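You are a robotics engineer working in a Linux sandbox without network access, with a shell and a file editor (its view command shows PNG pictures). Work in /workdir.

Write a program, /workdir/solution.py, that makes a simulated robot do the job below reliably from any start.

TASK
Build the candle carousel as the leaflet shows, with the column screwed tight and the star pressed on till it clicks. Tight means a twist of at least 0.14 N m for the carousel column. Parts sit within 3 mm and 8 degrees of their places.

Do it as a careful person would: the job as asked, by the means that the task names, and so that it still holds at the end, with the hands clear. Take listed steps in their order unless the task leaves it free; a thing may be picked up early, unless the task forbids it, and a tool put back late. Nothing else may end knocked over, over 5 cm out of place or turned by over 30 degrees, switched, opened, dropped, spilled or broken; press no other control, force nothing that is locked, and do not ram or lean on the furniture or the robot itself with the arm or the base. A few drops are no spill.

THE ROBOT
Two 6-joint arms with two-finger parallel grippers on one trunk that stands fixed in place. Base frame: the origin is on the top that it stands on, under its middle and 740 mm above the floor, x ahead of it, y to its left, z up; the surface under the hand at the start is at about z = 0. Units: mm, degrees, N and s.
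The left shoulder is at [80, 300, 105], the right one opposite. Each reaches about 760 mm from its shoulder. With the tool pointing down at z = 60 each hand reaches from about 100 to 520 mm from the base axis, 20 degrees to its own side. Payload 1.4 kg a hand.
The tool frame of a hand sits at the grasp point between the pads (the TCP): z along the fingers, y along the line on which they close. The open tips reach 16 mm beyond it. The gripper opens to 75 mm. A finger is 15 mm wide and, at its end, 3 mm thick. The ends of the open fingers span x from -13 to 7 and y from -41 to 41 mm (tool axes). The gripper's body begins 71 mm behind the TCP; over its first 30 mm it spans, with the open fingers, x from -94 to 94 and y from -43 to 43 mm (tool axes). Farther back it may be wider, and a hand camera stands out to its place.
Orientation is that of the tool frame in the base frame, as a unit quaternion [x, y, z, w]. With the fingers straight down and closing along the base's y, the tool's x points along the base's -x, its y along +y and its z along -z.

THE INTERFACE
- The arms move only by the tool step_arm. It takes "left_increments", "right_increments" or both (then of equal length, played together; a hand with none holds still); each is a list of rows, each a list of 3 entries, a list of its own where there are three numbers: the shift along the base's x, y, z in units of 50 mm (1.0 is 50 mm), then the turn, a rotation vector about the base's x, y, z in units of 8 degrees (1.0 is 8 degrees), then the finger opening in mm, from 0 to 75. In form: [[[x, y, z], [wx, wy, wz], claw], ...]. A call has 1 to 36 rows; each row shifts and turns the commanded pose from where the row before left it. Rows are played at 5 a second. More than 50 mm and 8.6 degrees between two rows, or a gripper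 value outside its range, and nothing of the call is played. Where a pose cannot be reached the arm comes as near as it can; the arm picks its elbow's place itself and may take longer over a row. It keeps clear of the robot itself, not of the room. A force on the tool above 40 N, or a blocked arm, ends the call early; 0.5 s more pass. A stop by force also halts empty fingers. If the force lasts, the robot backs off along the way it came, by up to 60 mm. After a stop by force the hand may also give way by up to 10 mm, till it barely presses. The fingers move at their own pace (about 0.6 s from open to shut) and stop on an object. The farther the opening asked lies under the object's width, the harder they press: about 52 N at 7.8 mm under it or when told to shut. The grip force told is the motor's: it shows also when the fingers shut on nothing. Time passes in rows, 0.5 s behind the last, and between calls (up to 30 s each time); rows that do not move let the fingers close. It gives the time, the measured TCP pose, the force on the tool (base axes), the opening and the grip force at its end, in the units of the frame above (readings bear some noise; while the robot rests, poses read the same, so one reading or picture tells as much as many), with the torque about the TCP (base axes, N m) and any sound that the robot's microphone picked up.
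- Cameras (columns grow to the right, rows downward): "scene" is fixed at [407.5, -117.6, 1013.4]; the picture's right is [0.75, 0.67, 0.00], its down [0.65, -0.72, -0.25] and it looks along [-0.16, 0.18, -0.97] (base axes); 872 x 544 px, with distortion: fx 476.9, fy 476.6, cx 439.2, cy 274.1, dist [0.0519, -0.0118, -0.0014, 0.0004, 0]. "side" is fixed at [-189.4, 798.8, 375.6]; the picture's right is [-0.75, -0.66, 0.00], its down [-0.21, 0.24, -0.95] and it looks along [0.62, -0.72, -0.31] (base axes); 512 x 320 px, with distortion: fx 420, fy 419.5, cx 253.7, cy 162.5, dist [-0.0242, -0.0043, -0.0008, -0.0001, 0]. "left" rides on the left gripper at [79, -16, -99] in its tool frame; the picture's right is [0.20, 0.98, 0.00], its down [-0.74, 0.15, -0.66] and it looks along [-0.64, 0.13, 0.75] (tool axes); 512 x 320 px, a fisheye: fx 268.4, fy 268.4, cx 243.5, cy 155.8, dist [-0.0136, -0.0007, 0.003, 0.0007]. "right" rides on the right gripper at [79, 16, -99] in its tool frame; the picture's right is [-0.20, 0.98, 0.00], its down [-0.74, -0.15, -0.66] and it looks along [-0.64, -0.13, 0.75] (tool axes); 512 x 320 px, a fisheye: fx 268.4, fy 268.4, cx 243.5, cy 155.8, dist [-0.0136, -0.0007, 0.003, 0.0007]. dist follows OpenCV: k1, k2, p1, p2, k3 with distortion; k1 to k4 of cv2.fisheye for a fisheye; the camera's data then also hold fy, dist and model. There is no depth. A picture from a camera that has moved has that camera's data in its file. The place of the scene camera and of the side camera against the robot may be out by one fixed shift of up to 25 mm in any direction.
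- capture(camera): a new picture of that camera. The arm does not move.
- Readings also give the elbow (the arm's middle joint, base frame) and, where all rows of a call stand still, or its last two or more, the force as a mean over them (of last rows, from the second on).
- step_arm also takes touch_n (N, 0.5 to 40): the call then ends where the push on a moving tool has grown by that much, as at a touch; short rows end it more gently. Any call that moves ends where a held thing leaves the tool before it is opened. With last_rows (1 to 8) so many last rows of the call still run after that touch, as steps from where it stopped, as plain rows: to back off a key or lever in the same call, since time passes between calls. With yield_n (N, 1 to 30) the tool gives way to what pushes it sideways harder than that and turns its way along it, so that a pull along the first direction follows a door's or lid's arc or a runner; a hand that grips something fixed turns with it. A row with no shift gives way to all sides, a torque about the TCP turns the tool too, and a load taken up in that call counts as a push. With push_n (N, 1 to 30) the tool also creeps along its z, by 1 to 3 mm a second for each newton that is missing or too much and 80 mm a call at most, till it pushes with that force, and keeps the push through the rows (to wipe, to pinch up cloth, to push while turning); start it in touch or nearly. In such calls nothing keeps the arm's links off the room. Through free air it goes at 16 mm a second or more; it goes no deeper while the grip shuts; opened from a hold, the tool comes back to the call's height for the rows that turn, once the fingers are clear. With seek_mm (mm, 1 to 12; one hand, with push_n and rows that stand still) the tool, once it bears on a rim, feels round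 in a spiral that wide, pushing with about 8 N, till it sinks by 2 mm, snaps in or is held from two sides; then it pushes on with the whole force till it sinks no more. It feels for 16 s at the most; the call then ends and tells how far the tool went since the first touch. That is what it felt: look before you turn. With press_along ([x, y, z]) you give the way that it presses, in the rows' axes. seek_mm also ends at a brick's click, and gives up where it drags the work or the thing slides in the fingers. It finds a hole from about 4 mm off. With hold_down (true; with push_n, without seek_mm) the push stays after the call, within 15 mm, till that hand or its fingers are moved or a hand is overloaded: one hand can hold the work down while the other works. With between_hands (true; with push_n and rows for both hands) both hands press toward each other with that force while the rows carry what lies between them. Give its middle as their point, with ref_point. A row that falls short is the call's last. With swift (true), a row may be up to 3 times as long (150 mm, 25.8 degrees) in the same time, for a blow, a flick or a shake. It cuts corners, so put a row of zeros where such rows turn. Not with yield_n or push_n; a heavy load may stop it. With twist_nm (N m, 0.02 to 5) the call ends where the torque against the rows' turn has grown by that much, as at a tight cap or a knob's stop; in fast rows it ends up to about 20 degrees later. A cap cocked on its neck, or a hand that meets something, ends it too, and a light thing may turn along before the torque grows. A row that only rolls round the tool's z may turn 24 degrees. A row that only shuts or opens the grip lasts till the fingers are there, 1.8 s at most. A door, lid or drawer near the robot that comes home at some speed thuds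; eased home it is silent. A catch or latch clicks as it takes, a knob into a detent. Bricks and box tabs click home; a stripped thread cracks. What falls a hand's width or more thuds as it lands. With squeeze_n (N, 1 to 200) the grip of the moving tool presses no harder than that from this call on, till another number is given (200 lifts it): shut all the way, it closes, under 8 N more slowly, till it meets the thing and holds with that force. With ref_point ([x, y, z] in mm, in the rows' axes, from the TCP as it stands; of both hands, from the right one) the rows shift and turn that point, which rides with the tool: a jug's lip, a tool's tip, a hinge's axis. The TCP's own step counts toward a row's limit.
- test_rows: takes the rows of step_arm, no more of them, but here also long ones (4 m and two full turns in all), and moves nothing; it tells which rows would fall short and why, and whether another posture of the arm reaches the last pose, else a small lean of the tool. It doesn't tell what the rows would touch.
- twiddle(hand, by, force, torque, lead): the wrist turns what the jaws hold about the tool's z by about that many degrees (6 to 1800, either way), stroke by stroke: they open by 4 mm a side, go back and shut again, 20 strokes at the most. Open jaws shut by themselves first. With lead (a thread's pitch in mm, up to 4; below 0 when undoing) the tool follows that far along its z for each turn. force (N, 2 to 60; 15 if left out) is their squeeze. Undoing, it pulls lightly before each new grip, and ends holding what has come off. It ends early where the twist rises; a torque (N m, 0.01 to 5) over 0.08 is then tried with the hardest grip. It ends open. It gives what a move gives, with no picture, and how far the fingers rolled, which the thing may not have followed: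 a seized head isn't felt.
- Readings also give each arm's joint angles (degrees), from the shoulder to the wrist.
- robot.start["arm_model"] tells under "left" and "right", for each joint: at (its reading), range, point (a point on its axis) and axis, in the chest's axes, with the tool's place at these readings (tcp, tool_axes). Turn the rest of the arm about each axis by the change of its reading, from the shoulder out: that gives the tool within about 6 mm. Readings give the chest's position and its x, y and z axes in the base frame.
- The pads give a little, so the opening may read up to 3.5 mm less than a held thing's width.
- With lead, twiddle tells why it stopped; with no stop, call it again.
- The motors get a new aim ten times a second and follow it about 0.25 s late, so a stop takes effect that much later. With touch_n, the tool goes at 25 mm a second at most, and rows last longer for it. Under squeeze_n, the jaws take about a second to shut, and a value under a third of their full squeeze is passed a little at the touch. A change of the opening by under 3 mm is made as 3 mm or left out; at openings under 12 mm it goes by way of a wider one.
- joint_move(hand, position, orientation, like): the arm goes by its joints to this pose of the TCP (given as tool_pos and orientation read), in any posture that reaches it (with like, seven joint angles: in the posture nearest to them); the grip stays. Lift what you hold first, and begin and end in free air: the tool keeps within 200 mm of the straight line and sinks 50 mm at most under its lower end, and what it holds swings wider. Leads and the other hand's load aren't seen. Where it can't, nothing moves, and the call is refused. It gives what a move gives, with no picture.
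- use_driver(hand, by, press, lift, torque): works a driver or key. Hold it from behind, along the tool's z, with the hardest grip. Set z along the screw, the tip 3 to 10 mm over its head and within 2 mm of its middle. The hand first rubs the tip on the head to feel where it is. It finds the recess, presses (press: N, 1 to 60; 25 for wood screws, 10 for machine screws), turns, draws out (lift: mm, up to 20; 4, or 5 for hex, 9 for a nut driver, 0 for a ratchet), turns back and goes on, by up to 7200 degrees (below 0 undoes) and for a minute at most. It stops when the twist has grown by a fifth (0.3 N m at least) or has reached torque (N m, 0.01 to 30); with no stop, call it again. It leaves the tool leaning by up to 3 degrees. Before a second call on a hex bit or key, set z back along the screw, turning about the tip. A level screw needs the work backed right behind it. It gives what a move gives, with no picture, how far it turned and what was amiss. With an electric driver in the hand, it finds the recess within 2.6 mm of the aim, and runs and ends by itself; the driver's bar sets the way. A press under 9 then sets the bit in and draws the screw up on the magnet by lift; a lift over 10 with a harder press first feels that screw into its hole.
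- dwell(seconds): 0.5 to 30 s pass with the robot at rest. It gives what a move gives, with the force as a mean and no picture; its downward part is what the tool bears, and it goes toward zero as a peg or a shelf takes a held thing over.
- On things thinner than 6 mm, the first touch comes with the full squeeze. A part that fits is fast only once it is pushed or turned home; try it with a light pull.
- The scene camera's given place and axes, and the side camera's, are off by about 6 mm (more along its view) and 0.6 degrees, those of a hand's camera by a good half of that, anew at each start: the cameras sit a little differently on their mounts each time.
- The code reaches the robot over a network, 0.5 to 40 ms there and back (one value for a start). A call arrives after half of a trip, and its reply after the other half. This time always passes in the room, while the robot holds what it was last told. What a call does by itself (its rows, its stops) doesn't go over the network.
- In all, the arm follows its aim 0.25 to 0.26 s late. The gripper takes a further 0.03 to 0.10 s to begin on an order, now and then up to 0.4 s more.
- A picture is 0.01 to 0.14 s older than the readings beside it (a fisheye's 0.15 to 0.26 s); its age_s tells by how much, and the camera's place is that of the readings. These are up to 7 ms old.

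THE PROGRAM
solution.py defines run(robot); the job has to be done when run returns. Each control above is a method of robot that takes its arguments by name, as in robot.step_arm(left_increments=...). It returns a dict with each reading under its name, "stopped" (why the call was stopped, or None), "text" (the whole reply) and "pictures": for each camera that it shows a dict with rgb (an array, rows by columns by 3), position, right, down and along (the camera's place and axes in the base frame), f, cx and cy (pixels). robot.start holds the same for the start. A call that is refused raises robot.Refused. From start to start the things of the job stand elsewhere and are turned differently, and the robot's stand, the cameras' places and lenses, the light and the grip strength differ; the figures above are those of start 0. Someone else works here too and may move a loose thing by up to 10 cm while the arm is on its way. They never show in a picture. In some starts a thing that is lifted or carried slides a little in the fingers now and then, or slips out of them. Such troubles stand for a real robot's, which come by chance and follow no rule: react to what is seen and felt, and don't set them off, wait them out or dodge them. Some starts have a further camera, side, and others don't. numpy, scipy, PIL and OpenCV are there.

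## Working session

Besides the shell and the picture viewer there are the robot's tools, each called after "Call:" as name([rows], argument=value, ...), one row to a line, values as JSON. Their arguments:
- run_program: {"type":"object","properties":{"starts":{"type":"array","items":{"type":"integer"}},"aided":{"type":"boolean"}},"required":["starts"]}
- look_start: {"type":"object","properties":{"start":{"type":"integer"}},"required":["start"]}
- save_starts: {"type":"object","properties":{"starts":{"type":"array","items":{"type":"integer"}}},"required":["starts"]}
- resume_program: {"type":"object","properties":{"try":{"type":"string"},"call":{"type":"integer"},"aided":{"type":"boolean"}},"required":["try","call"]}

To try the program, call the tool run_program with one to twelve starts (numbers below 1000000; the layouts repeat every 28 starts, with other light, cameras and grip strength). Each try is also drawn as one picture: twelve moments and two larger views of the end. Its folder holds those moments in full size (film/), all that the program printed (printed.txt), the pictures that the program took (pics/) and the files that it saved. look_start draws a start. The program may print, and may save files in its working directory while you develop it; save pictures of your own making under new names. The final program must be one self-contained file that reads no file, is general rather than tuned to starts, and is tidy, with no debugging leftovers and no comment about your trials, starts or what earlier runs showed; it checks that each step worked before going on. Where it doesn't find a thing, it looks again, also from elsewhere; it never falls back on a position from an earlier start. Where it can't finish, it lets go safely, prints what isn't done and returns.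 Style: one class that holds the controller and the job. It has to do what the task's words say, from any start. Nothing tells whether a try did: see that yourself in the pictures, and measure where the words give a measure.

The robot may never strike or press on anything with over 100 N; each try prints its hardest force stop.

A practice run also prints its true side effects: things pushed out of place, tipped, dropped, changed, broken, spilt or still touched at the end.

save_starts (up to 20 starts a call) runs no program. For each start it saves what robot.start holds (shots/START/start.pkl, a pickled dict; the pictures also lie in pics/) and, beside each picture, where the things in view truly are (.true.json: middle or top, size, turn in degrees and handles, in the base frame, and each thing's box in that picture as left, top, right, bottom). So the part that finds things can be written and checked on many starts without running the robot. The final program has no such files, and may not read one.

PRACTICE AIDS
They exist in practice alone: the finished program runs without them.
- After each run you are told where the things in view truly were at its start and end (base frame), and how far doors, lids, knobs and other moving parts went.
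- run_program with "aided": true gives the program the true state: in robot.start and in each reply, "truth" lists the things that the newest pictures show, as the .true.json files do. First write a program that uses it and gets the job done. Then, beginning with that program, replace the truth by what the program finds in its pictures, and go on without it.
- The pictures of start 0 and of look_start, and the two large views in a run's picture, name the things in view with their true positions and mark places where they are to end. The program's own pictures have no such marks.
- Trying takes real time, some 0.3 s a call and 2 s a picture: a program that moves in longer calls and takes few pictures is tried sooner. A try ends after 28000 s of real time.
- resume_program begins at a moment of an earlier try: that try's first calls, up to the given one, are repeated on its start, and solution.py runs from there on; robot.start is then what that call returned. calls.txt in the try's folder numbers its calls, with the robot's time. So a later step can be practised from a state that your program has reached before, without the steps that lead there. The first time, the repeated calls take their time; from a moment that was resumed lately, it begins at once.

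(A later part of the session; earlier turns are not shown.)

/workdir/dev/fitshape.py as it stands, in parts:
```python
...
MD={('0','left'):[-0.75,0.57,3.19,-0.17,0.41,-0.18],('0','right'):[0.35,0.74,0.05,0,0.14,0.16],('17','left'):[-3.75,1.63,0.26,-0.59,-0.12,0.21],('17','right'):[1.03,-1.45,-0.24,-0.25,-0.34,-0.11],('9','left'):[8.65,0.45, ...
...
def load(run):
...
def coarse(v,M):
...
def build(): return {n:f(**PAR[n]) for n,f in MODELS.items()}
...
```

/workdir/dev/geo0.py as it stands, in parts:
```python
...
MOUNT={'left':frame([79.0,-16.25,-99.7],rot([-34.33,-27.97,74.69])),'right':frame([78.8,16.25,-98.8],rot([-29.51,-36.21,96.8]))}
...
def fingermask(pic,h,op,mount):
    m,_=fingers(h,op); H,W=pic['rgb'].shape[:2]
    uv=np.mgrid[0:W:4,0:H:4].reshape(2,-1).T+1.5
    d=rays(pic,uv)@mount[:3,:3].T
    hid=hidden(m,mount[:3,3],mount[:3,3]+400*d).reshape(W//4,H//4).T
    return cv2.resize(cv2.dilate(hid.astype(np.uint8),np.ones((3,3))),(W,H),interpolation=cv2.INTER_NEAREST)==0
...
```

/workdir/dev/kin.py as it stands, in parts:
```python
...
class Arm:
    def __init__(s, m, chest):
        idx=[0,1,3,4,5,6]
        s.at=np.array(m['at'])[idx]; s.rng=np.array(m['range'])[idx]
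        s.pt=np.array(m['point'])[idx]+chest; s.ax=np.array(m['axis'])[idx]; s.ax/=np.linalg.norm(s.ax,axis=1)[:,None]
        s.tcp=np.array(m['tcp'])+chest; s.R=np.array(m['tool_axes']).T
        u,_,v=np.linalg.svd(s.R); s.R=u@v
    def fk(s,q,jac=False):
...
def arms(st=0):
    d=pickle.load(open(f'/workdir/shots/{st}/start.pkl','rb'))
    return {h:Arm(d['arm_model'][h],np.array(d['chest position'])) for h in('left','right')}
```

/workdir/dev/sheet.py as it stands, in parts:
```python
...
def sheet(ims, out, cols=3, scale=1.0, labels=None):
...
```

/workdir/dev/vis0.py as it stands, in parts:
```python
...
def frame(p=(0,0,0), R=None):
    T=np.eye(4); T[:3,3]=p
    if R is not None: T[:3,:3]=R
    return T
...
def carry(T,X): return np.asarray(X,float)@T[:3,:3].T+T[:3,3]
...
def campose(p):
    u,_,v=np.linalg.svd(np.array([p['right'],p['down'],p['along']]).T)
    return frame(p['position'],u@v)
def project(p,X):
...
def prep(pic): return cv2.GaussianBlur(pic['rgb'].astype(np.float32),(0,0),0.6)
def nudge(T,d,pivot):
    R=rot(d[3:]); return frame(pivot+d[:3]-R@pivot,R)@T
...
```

```bash
cd /workdir; cat > tmp/t6.py <<'E'
import sys; sys.path.insert(0,'dev')
from fitshape import *
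import kin
M=build()
for st in('0','12'):
    log,mv=pickle.load(open(f'runs/006_start{st}/log.pkl','rb')); out=[o for o in pickle.load(open(f'runs/006_start{st}/steps.pkl','rb')) if o[0]=='left']
    L=[l for l in log if l[0]=='dish']; O=[(k,o) for k,o in enumerate(out) if k%5>=2]; A=kin.arms(int(st))['left']
    V=[]; d=None; sg=np.zeros(6); S=[]
    for a,b in zip(out[:-1],out[1:]):
        dq=b[3]-a[3]; sg=np.where(np.abs(dq)>.25,np.sign(dq),sg); S.append(sg)
    for l,(k,o) in zip(L,O):
        pic=l[2]['pictures']['left']; T=frame(*A.fk(o[3])); mount=nudge(MOUNT['left'],np.array(MD.get((st,'left'),np.zeros(6))),MOUNT['left'][:3,3])
        v=NS(pic=pic,img=prep(pic),T=T,mount=mount,d=np.zeros(6),mask=fingermask(pic,'left',75,mount),things=[t for t in l[2]['truth'] if t['name'] in('carousel dish','carousel column','blue prep board')],q=o[3],sg=S[k-1],off=o[2]-o[3],hold=o[1])
        coarse(v,M); V.append(v)
    V=[v for v in V if v.sc>.9*np.median([v.sc for v in V])]
    dish=np.array([t for t in V[0].things if t['name']=='carousel dish'][0]['centre'])
    D=np.array([np.r_[v.d[:3]+np.cross(np.radians(v.d[3:]),dish-v.T[:3,3]),v.d[3:]] for v in V]); print(st,len(V),'sc',np.mean([v.sc for v in V]).round(2),'sd fit',V[0].sd,'mean',D.mean(0),'sd',D.std(0))
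    JJ=[]
    for v in V:
        p,R,P,Ax=A.fk(v.q,True); JJ.append(np.vstack([np.radians(np.cross(Ax,dish-P)).T,Ax.T]))
    w=np.tile([1/.15]*3+[1/.08]*3,len(V))
    for nm in(['sg'],['off'],['q'],['sg','off']):
        X=np.vstack([np.hstack([np.eye(6)]+[J*(getattr(v,n)-(V[0].q if n=='q' else 0)) for n in nm]) for v,J in zip(V,JJ)]); x=np.linalg.lstsq(X*w[:,None],D.ravel()*w,rcond=None)[0]
        print(' ',nm,x[6:],(D.ravel()-X@x).reshape(-1,6).std(0))
E
python tmp/t6.py
```

```text
0 30 sc 0.65 sd fit [0.3  0.17 0.23 0.06 0.08 0.08] mean [-3.51 -3.56  0.69 -1.63  0.1   1.68] sd [0.59 1.16 0.64 0.17 0.11 0.22]
  ['sg'] [-0.15 -0.02 -0.04 -0.02 -0.11 -0.11] [0.48 0.69 0.57 0.13 0.09 0.18]
  ['off'] [-0.49 -0.1  -0.02 -0.04 -0.26 -0.11] [0.54 0.89 0.52 0.15 0.11 0.19]
  ['q'] [-0.22  0.04 -0.02 -0.01 -0.13 -0.12] [0.53 0.83 0.6  0.14 0.11 0.2 ]
  ['sg', 'off'] [-0.14  0.   -0.04 -0.02 -0.11 -0.11 -0.09 -0.09  0.01  0.    0.04 -0.03] [0.5  0.65 0.49 0.12 0.1  0.19]
12 30 sc 0.56 sd fit [0.36 0.18 0.23 0.06 0.1  0.1 ] mean [-0.05  9.18 -4.1   1.06  0.38 -1.45] sd [0.82 1.27 0.8  0.19 0.11 0.27]
  ['sg'] [-0.19 -0.05 -0.04 -0.04 -0.13  0.02] [0.58 0.86 0.73 0.15 0.1  0.23]
  ['off'] [-0.67 -0.1  -0.09 -0.11 -0.32 -0.17] [0.48 0.71 0.63 0.12 0.1  0.21]
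  ['q'] [-0.27 -0.04 -0.03 -0.07 -0.15 -0.12] [0.56 0.9  0.73 0.16 0.09 0.18]
  ['sg', 'off'] [-0.08 -0.03  0.02 -0.01  0.02  0.02 -0.45 -0.1  -0.13 -0.09 -0.41 -0.17] [0.46 0.62 0.6  0.12 0.1  0.19]
```

```bash
cd /workdir
cat > tmp/t7.py <<'E'
import sys; sys.path.insert(0,'dev')
from fitshape import *
import kin
log,mv=pickle.load(open(f'runs/006_start0/log.pkl','rb')); A=kin.arms(0)
def box(x,y,z): return [(a,b,c) for a in x for b in y for c in z]
def hulls(op):
    H=[]
    for sg in(-1,1):
        for pts in ([(6.5,0,16),(6.5,2.5,16),(-8,0,16),(-8,2.5,16),(6.5,0,-12),(6.5,7.5,-12),(-30,0,-12),(-30,7.5,-12)],
                    [(6.5,0,-12),(6.5,7.5,-12),(-30,0,-12),(-30,7.5,-12),(6.5,0,-72),(6.5,25,-72),(6.5,25,-50),(-56,0,-46),(-56,25,-54),(-56,0,-72),(-56,25,-72)]):
            H.append(np.array(pts)*[1,sg,1]+[0,sg*op/2,0])
    H+=[box((-94,8),(-48,48),(-64,-101)),box((-76,-12),(-32,32),(-101,-170)),box((66,96),(-31,-1),(-86,-116))]
    return H
out=[]
for l in [l for l in log if l[0]=='other']:
    pic=l[2]['pictures']['right']
    rd=min((m for m in mv if m[0]=='left'),key=lambda m:np.abs(m[1][0]-l[3]['left'][0]).sum()+np.abs(m[1][1]-l[3]['left'][1]).sum()+100*(abs(m[2]['left_opening']-(75,20,75,20,75,75)[len(out)])>5))[2]
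    T=frame(rd['left_tool_pos'],Rot.from_quat(rd['left_orientation']).as_matrix()); T=nudge(T,np.array([-3,-2,1,-1.6,.1,1.7]),T[:3,3]); Tc=campose(pic)
    z=2; im=cv2.resize((255*(pic['rgb'][:,:,::-1]/255)**.55).astype(np.uint8),None,fx=z,fy=z,interpolation=cv2.INTER_CUBIC)
    for h in hulls(rd['left_opening']):
        uv=project(pic,carry(inv(Tc)@T,h))*z; cv2.polylines(im,[cv2.convexHull(uv.astype(np.int32))],True,(0,0,255))
    out.append(im[::-1,::-1][:500,100:800])
sheet(out,'tmp/a.png',3,.9)
E
python tmp/t7.py
```

```text
(no output)
```

View /workdir/tmp/a.png

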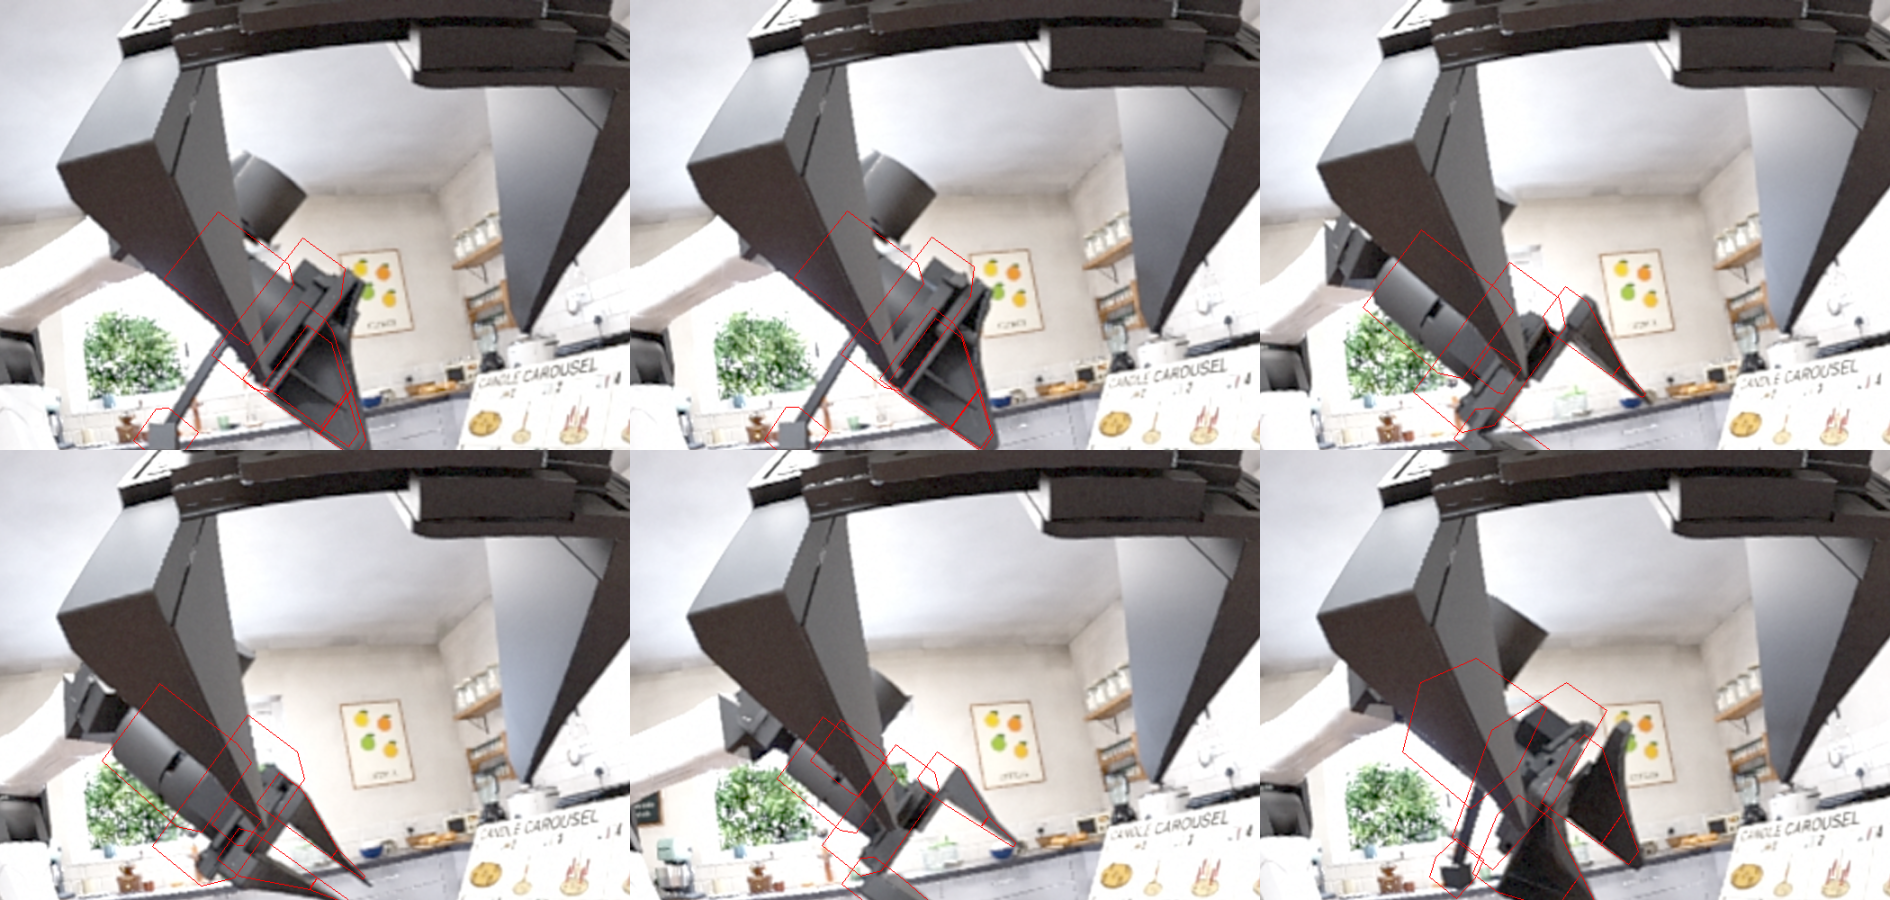

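```bash
mkdir -p /workdir/src; cd /workdir; cat > src/a_geometry.py <<'E'
"""Builds the candle carousel with two soft arms, guided by their cameras.

Every part has an edge model. One Kalman filter holds the poses of the parts, the mounts of the
cameras and the errors of the arms, and every picture updates it. One hand brings a part while the
other watches from the side, so that the part is lined up with its seat before it is lowered.
Units: mm, degrees, N.
"""
from itertools import product
from types import SimpleNamespace as Record

import cv2
import numpy as np
from scipy.spatial import ConvexHull, cKDTree
from scipy.spatial.transform import Rotation

RAD = np.pi / 180
UP = np.array([0.0, 0.0, 1.0])


# ---------------------------------------------------------------- rigid motions

def rot(vector):
    """Rotation matrices of rotation vectors."""
    vector = np.asarray(vector, float) * RAD
    if vector.ndim == 1:
        return cv2.Rodrigues(vector)[0]
    return Rotation.from_rotvec(vector.reshape(-1, 3)).as_matrix().reshape(vector.shape + (3,))


def rotvec(R):
    return Rotation.from_matrix(R).as_rotvec() / RAD


def frame(position=(0, 0, 0), R=np.eye(3)):
    position = np.asarray(position, float)
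    T = np.zeros(np.broadcast_shapes(position.shape[:-1], R.shape[:-2]) + (4, 4))
    T[..., :3, :3], T[..., :3, 3], T[..., 3, 3] = R, position, 1
    return T


def turn(angles, axis=UP):
    """Frames turned about an axis through the origin."""
    return frame(R=rot(np.multiply.outer(np.asarray(angles, float), axis)))


def inv(T):
    R = np.swapaxes(T[..., :3, :3], -1, -2)
    return frame(-(R @ T[..., :3, 3:])[..., 0], R)


def carry(T, points):
    """Points of a frame (or of several), given in its parent."""
    points = np.asarray(points, float)
    moved = np.atleast_2d(points) @ np.swapaxes(T[..., :3, :3], -1, -2) + T[..., None, :3, 3]
    return moved[..., 0, :] if points.ndim == 1 else moved


def nudge(T, change):
    """A frame shifted, and turned about its own origin, in its parent's axes."""
    return frame(T[:3, 3] + change[:3], rot(change[3:]) @ T[:3, :3])


def norm(v):
    return np.linalg.norm(v, axis=-1)


def unit(v):
    return v / np.maximum(norm(v), 1e-9)[..., None]


def skew(v):
    return np.array([[0, -v[2], v[1]], [v[2], 0, -v[0]], [-v[1], v[0], 0]])


def angle(axis, a, b):
    """The angle from a to b about an axis."""
    return np.arctan2(np.cross(a, b) @ axis, np.sum(a * b, -1) - (a @ axis) * (b @ axis)) / RAD


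def swing(a, b):
    """The least rotation that turns the direction a into b."""
    normal = np.cross(a, b)
    return rot(unit(normal) * np.arctan2(norm(normal), a @ b) / RAD)


def wrap(angles, period=360):
    return (angles + period / 2) % period - period / 2


def spread(counts):
    """For items cut into so many pieces: each piece's item and its place in it, from 0 to 1."""
    counts = np.maximum(counts, 1).astype(int)
    item = np.repeat(np.arange(len(counts)), counts)
    return item, (np.arange(len(item)) - (np.cumsum(counts) - counts)[item] + 0.5) / counts[item]


def grid(*axes):
    return np.stack(np.meshgrid(*axes, indexing="ij"), -1).reshape(-1, len(axes)).astype(float)


# ---------------------------------------------------------------- shapes and their edges

def shape(lathes=(), plates=(), blocks=(), lines=()):
    """A body of upright turned profiles (x, y, [(r, z), ...]) and plates (outline, thickness).

    Blocks (clouds of corners) only hide what is behind them, and lines (a, b) are only seen.
    """
    cones, rings, skin = [], [], []
    lines, blocks = [(a, b, (0, 0, 0)) for a, b in lines], list(blocks)
    for x, y, profile in lathes:
        P = np.array(profile, float)
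        normals = unit(np.diff(P, axis=0))[:, ::-1] * [1, -1]
        cones += [[x, y, *a, *b, *n] for a, b, n in zip(P, P[1:], normals)]
        corners = unit(np.vstack([normals[:1], normals]) + np.vstack([normals, normals[-1:]]))
        rings += [[x, y, *p, *n] for p, n in zip(P, corners) if p[0] > 0]
        i, t = spread(norm(np.diff(P, axis=0)) / 7 + 0.5)
        r, z = np.vstack([P, P[i] + t[:, None] * (P[i + 1] - P[i])]).T
        i, t = spread(r + 3)
        skin.append(np.c_[x + r[i] * np.cos(2 * np.pi * t), y + r[i] * np.sin(2 * np.pi * t), z[i]])
    for outline, thick in plates:
        P, thick = np.array(outline, float), np.array(thick, float)
        middle = P.mean(0)
        for a, b in zip(P, np.roll(P, -1, 0)):
            out = unit(np.cross(b - a, thick))
            out *= np.sign(out @ (a - middle))
            lines.append((a + thick, b + thick, unit(out + unit(thick))))
            if norm(thick) > 2:
                lines += [(a, b, unit(out - unit(thick))), (a, a + thick, unit(a - middle))]
            corners = np.array([a, b, middle] if len(P) == 10 else P)
            if len(P) == 10 or (a == P[0]).all():
                blocks.append(np.vstack([corners, corners + thick]))
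    lines = np.array(lines, float).reshape(-1, 3, 3)
    i, t = spread(norm(lines[:, 1] - lines[:, 0]) / 7 + 1)
    skin = np.vstack(skin + [lines[:, 0], lines[i, 0] + t[:, None] * (lines[i, 1] - lines[i, 0])])
    bounds = np.vstack([skin] + blocks)
    middle = (bounds.min(0) + bounds.max(0)) / 2
    return Record(cones=np.reshape(cones, (-1, 8)), rings=np.reshape(rings, (-1, 6)), lines=lines,
                  hulls=[np.unique(ConvexHull(b).equations.round(5), axis=0) for b in blocks],
                  skin=skin, middle=middle, radius=norm(bounds - middle).max())


def hidden(body, eye, points):
    """Which points the body hides from the eye (all in the body's frame)."""
    ray = points - eye
    along = np.clip(ray @ (body.middle - eye) / np.sum(ray * ray, 1), 0, 1)
    near = norm(eye + along[:, None] * ray - body.middle) < body.radius
    if not near.any():
        return near
    ray, hit = ray[near], False
    if len(body.cones):
        x, y, r0, z0, r1, z1 = body.cones[:, :6].T
        rise = np.where(abs(z1 - z0) < 0.02, 0.02, z1 - z0)
        slope = (r1 - r0) / rise
        ex, ey, k0, k1 = eye[0] - x, eye[1] - y, r0 + slope * (eye[2] - z0), slope * ray[:, 2:]
        a = ray[:, :1] ** 2 + ray[:, 1:2] ** 2 - k1 ** 2 + 1e-9
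        b = ex * ray[:, :1] + ey * ray[:, 1:2] - k0 * k1
        square = b * b - a * (ex ** 2 + ey ** 2 - k0 ** 2)
        root = np.sqrt(np.maximum(square, 0))
        for t in ((-b - root) / a, (-b + root) / a):
            u = (eye[2] + t * ray[:, 2:] - z0) / rise
            hit = hit | ((square > 0) & (t > 0) & (t < 1) & (u >= 0) & (u <= 1)).any(1)
    for planes in body.hulls:
        speed = ray @ planes[:, :3].T + 1e-9
        t = -(planes[:, :3] @ eye + planes[:, 3]) / speed
        enter, leave = np.where(speed < 0, t, 0).max(1), np.where(speed > 0, t, 1).min(1)
        hit = hit | (np.maximum(enter, 0) < np.minimum(leave, 1))
    near[near] = hit
    return near


def outline(body, eye, step):
    """Points, tangents and outward normals of the body's creases and of its contour from the eye."""
    edges = []
    if len(body.rings):
        i, t = spread(np.maximum(2 * np.pi * body.rings[:, 2] / step, 4))
        x, y, r, z, nr, nz = body.rings[i].T
        c, s = np.cos(2 * np.pi * t), np.sin(2 * np.pi * t)
        edges.append(([x + r * c, y + r * s, z], [-s, c, 0 * s], [nr * c, nr * s, nz]))
        x, y, r0, z0, r1, z1, nr, nz = body.cones[body.cones[:, 6] > 0.01].T
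        ex, ey, dr, dz = eye[0] - x, eye[1] - y, r1 - r0, z1 - z0
        graze = (nr * r0 - nz * (eye[2] - z0)) / nr / (np.hypot(ex, ey) + 1e-6)
        seen = np.flatnonzero(abs(graze) < 1)
        i, t = spread(np.round(np.hypot(dr, dz)[seen] / step))
        i = seen[i]
        for side in (-1, 1):
            bearing = np.arctan2(ey, ex)[i] + side * np.arccos(graze[i])
            c, s, r = np.cos(bearing), np.sin(bearing), r0[i] + t * dr[i]
            edges.append(([x[i] + r * c, y[i] + r * s, z0[i] + t * dz[i]],
                          [dr[i] * c, dr[i] * s, dz[i]], [nr[i] * c, nr[i] * s, nz[i]]))
    if len(body.lines):
        a, b, normal = body.lines.transpose(1, 0, 2)
        i, t = spread(np.round(norm(b - a) / step))
        edges.append(((a[i] + t[:, None] * (b - a)[i]).T, (b - a)[i].T, normal[i].T))
    points, tangents, normals = np.concatenate(edges, axis=2).transpose(0, 2, 1)
    return points, unit(tangents), normals


# ---------------------------------------------------------------- pictures

def project(picture, points):
    """The pixels of points given in the camera's frame."""
    x, y, z = np.moveaxis(points, -1, 0)
    k = picture["dist"]
    if picture["model"] == "fisheye":
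        r = np.hypot(x, y) + 1e-9
        t = np.arctan2(r, z)
        t2 = np.minimum(t * t, 2)
        scale = t * (1 + t2 * (k[0] + t2 * (k[1] + t2 * (k[2] + t2 * k[3])))) / r
        a, b = x * scale, y * scale
    else:
        x, y = x / np.maximum(z, 1), y / np.maximum(z, 1)
        r2 = np.minimum(x * x + y * y, 2)
        scale = 1 + r2 * (k[0] + r2 * (k[1] + r2 * k[4]))
        a = x * scale + 2 * k[2] * x * y + k[3] * (r2 + 2 * x * x)
        b = y * scale + 2 * k[3] * x * y + k[2] * (r2 + 2 * y * y)
    return np.stack([picture["f"] * a + picture["cx"], picture["fy"] * b + picture["cy"]], -1)


def inside(picture, pixels, border=4):
    return ((pixels > border) & (pixels < np.array(picture["rgb"].shape[1::-1]) - border - 1)).all(-1)


def match(image, pixels, normals, reach):
    """For each edge point: how far along its normal the likeliest edge lies, and how clear it is."""
    offsets = np.arange(-np.ceil(2.5 * reach + 1), np.ceil(2.5 * reach + 1) + 0.1, 0.5)
    strip = 0
    for side in (-1, 0, 1):
        spots = (pixels + side * normals[:, ::-1] * [1, -1])[:, None] + offsets[:, None] * normals[:, None]
        strip = strip + cv2.remap(image, spots.astype(np.float32), None, cv2.INTER_LINEAR,
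                                  borderMode=cv2.BORDER_REPLICATE) / 3
    slope = norm(strip[:, 3:] - strip[:, :-3])
    a, b, c = slope[:, :-2], slope[:, 1:-1], slope[:, 2:]
    peak = (b >= a) & (b > c)
    place = offsets[2:-3] + 0.25 + 0.25 * (a - c) / np.minimum(a - 2 * b + c, -1e-6) * peak
    clear = peak * b * b / (b * b + 20 ** 2)
    best = np.arange(len(b)), (clear * b ** 0.3 * np.exp(-0.5 * (place / reach) ** 2)).argmax(1)
    return place[best], clear[best] * np.exp(-0.25 * (place[best] / reach) ** 2)


def edge_maps(image):
    """How clearly each pixel lies on an edge, for twelve directions of its normal."""
    gx, gy = (cv2.Sobel(image, cv2.CV_32F, *order, scale=1 / 8) for order in ((1, 0), (0, 1)))
    xx, yy, xy = (gx * gx).sum(2), (gy * gy).sum(2), (gx * gy).sum(2)
    maps = []
    for direction in np.arange(12) * np.pi / 12:
        c, s = float(np.cos(direction)), float(np.sin(direction))
        across = c * c * xx + s * s * yy + 2 * c * s * xy
        maps.append(cv2.GaussianBlur((across / (xx + yy + 1e-3)) ** 5 * across / (across + 64), (0, 0), 1.3))
    return np.array(maps)


# ---------------------------------------------------------------- the arms

def chain(arm, q):
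    """How far each of the six links has moved from its place at zero angles."""
    q = np.asarray(q, float)[..., None, None] * RAD
    R = np.eye(3) + np.sin(q) * arm.skews + (1 - np.cos(q)) * arm.skews @ arm.skews
    links = frame(arm.points - (R @ arm.points[..., None])[..., 0], R)
    for i in range(1, 6):
        links[..., i, :, :] = links[..., i - 1, :, :] @ links[..., i, :, :]
    return links


def forward(arm, q):
    """The tool's pose, and a point on each joint's axis and its direction."""
    links = chain(arm, q)
    R = links[..., :3, :3]
    return (links[..., 5, :, :] @ arm.tool, (R @ arm.points[..., None])[..., 0] + links[..., :3, 3],
            (R @ arm.axes[..., None])[..., 0])


def inverse(arm, T):
    """The joint angles of tool poses, elbow up; the elbow's is out of range where they are too far."""
    P, A = arm.points, arm.axes

    def turned(joint, angles, v):
        return (rot(angles[..., None] * A[joint]) @ v[..., None])[..., 0]

    centre = P[5] + A[5] * ((P[4] - P[5]) @ A[5])
    motion = T @ inv(arm.tool)
    wrist = carry(motion, centre) - P[0]
    q0 = angle(A[0], np.array([1.0, 0, 0]), wrist)
    roll = turned(0, -q0, motion[..., :3, :3] @ A[5])
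    q4 = np.arccos(np.clip(roll @ A[5], -1, 1)) / RAD
    pitch = angle(A[1], turned(4, q4, A[5]), roll)
    span = turned(0, -q0, wrist) + P[0] - P[1] - turned(1, pitch, centre - P[3])
    upper, lower = P[2] - P[1], P[3] - P[2]
    cosine = (norm(span) ** 2 - upper @ upper - lower @ lower) / (2 * norm(upper) * norm(lower))
    q2 = np.arccos(np.clip(cosine, -1, 1)) / RAD - angle(A[1], upper, lower)
    q1 = angle(A[1], upper + turned(2, q2, lower), span)
    across = turned(4, -q4, turned(1, -pitch, turned(0, -q0, motion[..., :3, :3] @ A[4])))
    return np.stack([q0, q1, np.where(cosine < 0.95, q2, -90), wrap(pitch - q1 - q2), q4,
                     angle(A[5], A[4], across)], -1)


def jacobian(arm, q, point):
    """How a point riding with the tool shifts and turns for one degree of each joint."""
    _, points, axes = forward(arm, q)
    return np.vstack([np.cross(axes, point - points).T * RAD, axes.T])


def loads(arm, q):
    """Roughly the torques (N m) that the arm's weight puts on its joints."""
    tool, points, axes = forward(arm, q)
    masses = ((1, 1.3, points[..., 1:3, :].mean(-2)), (2, 1.0, points[..., 2:4, :].mean(-2)),
              (3, 0.5, points[..., 4, :]), (5, 0.9, carry(tool, (-40, 0, -110))))
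    return sum((np.arange(6) <= link) * np.sum(np.cross(UP, at[..., None, :] - points) * axes, -1) * mass / 102
               for link, mass, at in masses)


def arm_from(model, chest):
    """An arm's geometry at zero angles, in the base frame."""
    real = [0, 1, 3, 4, 5, 6]
    u, _, v = np.linalg.svd(np.transpose(model["tool_axes"]))
    axes = unit(np.array(model["axis"])[real])
    arm = Record(points=np.array(model["point"])[real] + chest, axes=axes,
                 skews=np.array([skew(a) for a in axes]), tool=frame(np.add(model["tcp"], chest), u @ v))
    tool, points, axes = forward(arm, -np.array(model["at"])[real])
    return Record(points=points, axes=axes, skews=np.array([skew(a) for a in axes]), tool=tool,
                  limits=np.array(model["range"], float)[real].T)

E
cat > tmp/t8.py <<'E'
import pickle,time
exec(open('src/a_geometry.py').read())
np.set_printoptions(precision=3,suppress=True,linewidth=150)
for st in (0,7,25):
  d=pickle.load(open(f'shots/{st}/start.pkl','rb'))
  for h in('left','right'):
    arm=arm_from(d['arm_model'][h],np.array(d['chest position']))
    q=np.random.uniform([-80,-50,40,-80,30,-110],[80,70,150,80,150,110],(1000,6))
    t=time.time(); T=forward(arm,q)[0]; t1=time.time(); q2=inverse(arm,T); t2=time.time()
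    ok=forward(arm,q*[0,1,1,1,1,1])[1][:,4,0]>120
    e=np.abs(q2-q)[ok]; print(st,h,np.median(e,0),e.max(0),round(t1-t,3),round(t2-t1,3), np.percentile(norm(forward(arm,q2)[0][:,:3,3]-T[:,:3,3])[ok],[50,99]))
    print(d['chest position'],np.round(d['chest axes'],3).tolist(), forward(arm,np.array(d[h+'_joint angles'])[[0,1,3,4,5,6]])[0][:3,3]-d[h+'_tool_pos'])
print(inverse(arm,T[0]),q[0],loads(arm,q[0]))
E
python tmp/t8.py
```

```text
0 left [0.007 0.011 0.012 0.012 0.007 0.006] [0.06  0.052 0.106 0.058 0.052 0.035] 0.005 0.003 [0.086 0.137]
[0.1, 0.1, 105.1] [[1.0, 0.0, 0.0], [0.0, 1.0, 0.0], [0.0, 0.0, 1.0]] [ 0.314  0.009 -0.117]
0 right [0.001 0.004 0.005 0.003 0.001 0.001] [0.019 0.022 0.044 0.024 0.018 0.019] 0.004 0.003 [0.029 0.05 ]
[0.1, 0.1, 105.1] [[1.0, 0.0, 0.0], [0.0, 1.0, 0.0], [0.0, 0.0, 1.0]] [-0.098 -0.088  0.091]
7 left [0.002 0.008 0.009 0.008 0.01  0.001] [0.021 0.045 0.079 0.039 0.028 0.014] 0.004 0.003 [0.056 0.097]
[0.1, -0.1, 104.9] [[1.0, 0.0, 0.0], [0.0, 1.0, 0.0], [0.0, 0.0, 1.0]] [ 0.188 -0.265  0.142]
7 right [0.004 0.002 0.003 0.003 0.003 0.003] [0.011 0.013 0.027 0.019 0.014 0.014] 0.003 0.003 [0.04  0.059]
[0.1, -0.1, 104.9] [[1.0, 0.0, 0.0], [0.0, 1.0, 0.0], [0.0, 0.0, 1.0]] [ 0.549 -0.67  -0.077]
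25 left [0.001 0.    0.    0.    0.007 0.001] [0.002 0.001 0.002 0.003 0.009 0.002] 0.004 0.003 [0.015 0.022]
[-0.1, -0.1, 105.0] [[1.0, 0.0, 0.0], [0.0, 1.0, 0.0], [0.0, 0.0, 1.0]] [-0.473  0.081 -0.212]
25 right [0.012 0.001 0.002 0.005 0.007 0.01 ] [0.053 0.011 0.018 0.045 0.045 0.045] 0.003 0.003 [0.071 0.09 ]
[-0.1, -0.1, 105.0] [[1.0, 0.0, 0.0], [0.0, 1.0, 0.0], [0.0, 0.0, 1.0]] [-0.165  0.175  0.132]
[ 76.866  23.573 114.517 -46.433 123.425  11.883] [ 76.856  23.574 114.515 -46.433 123.417  11.883] [ 0.     8.475  5.319  1.438 -0.008 -0.006]
```

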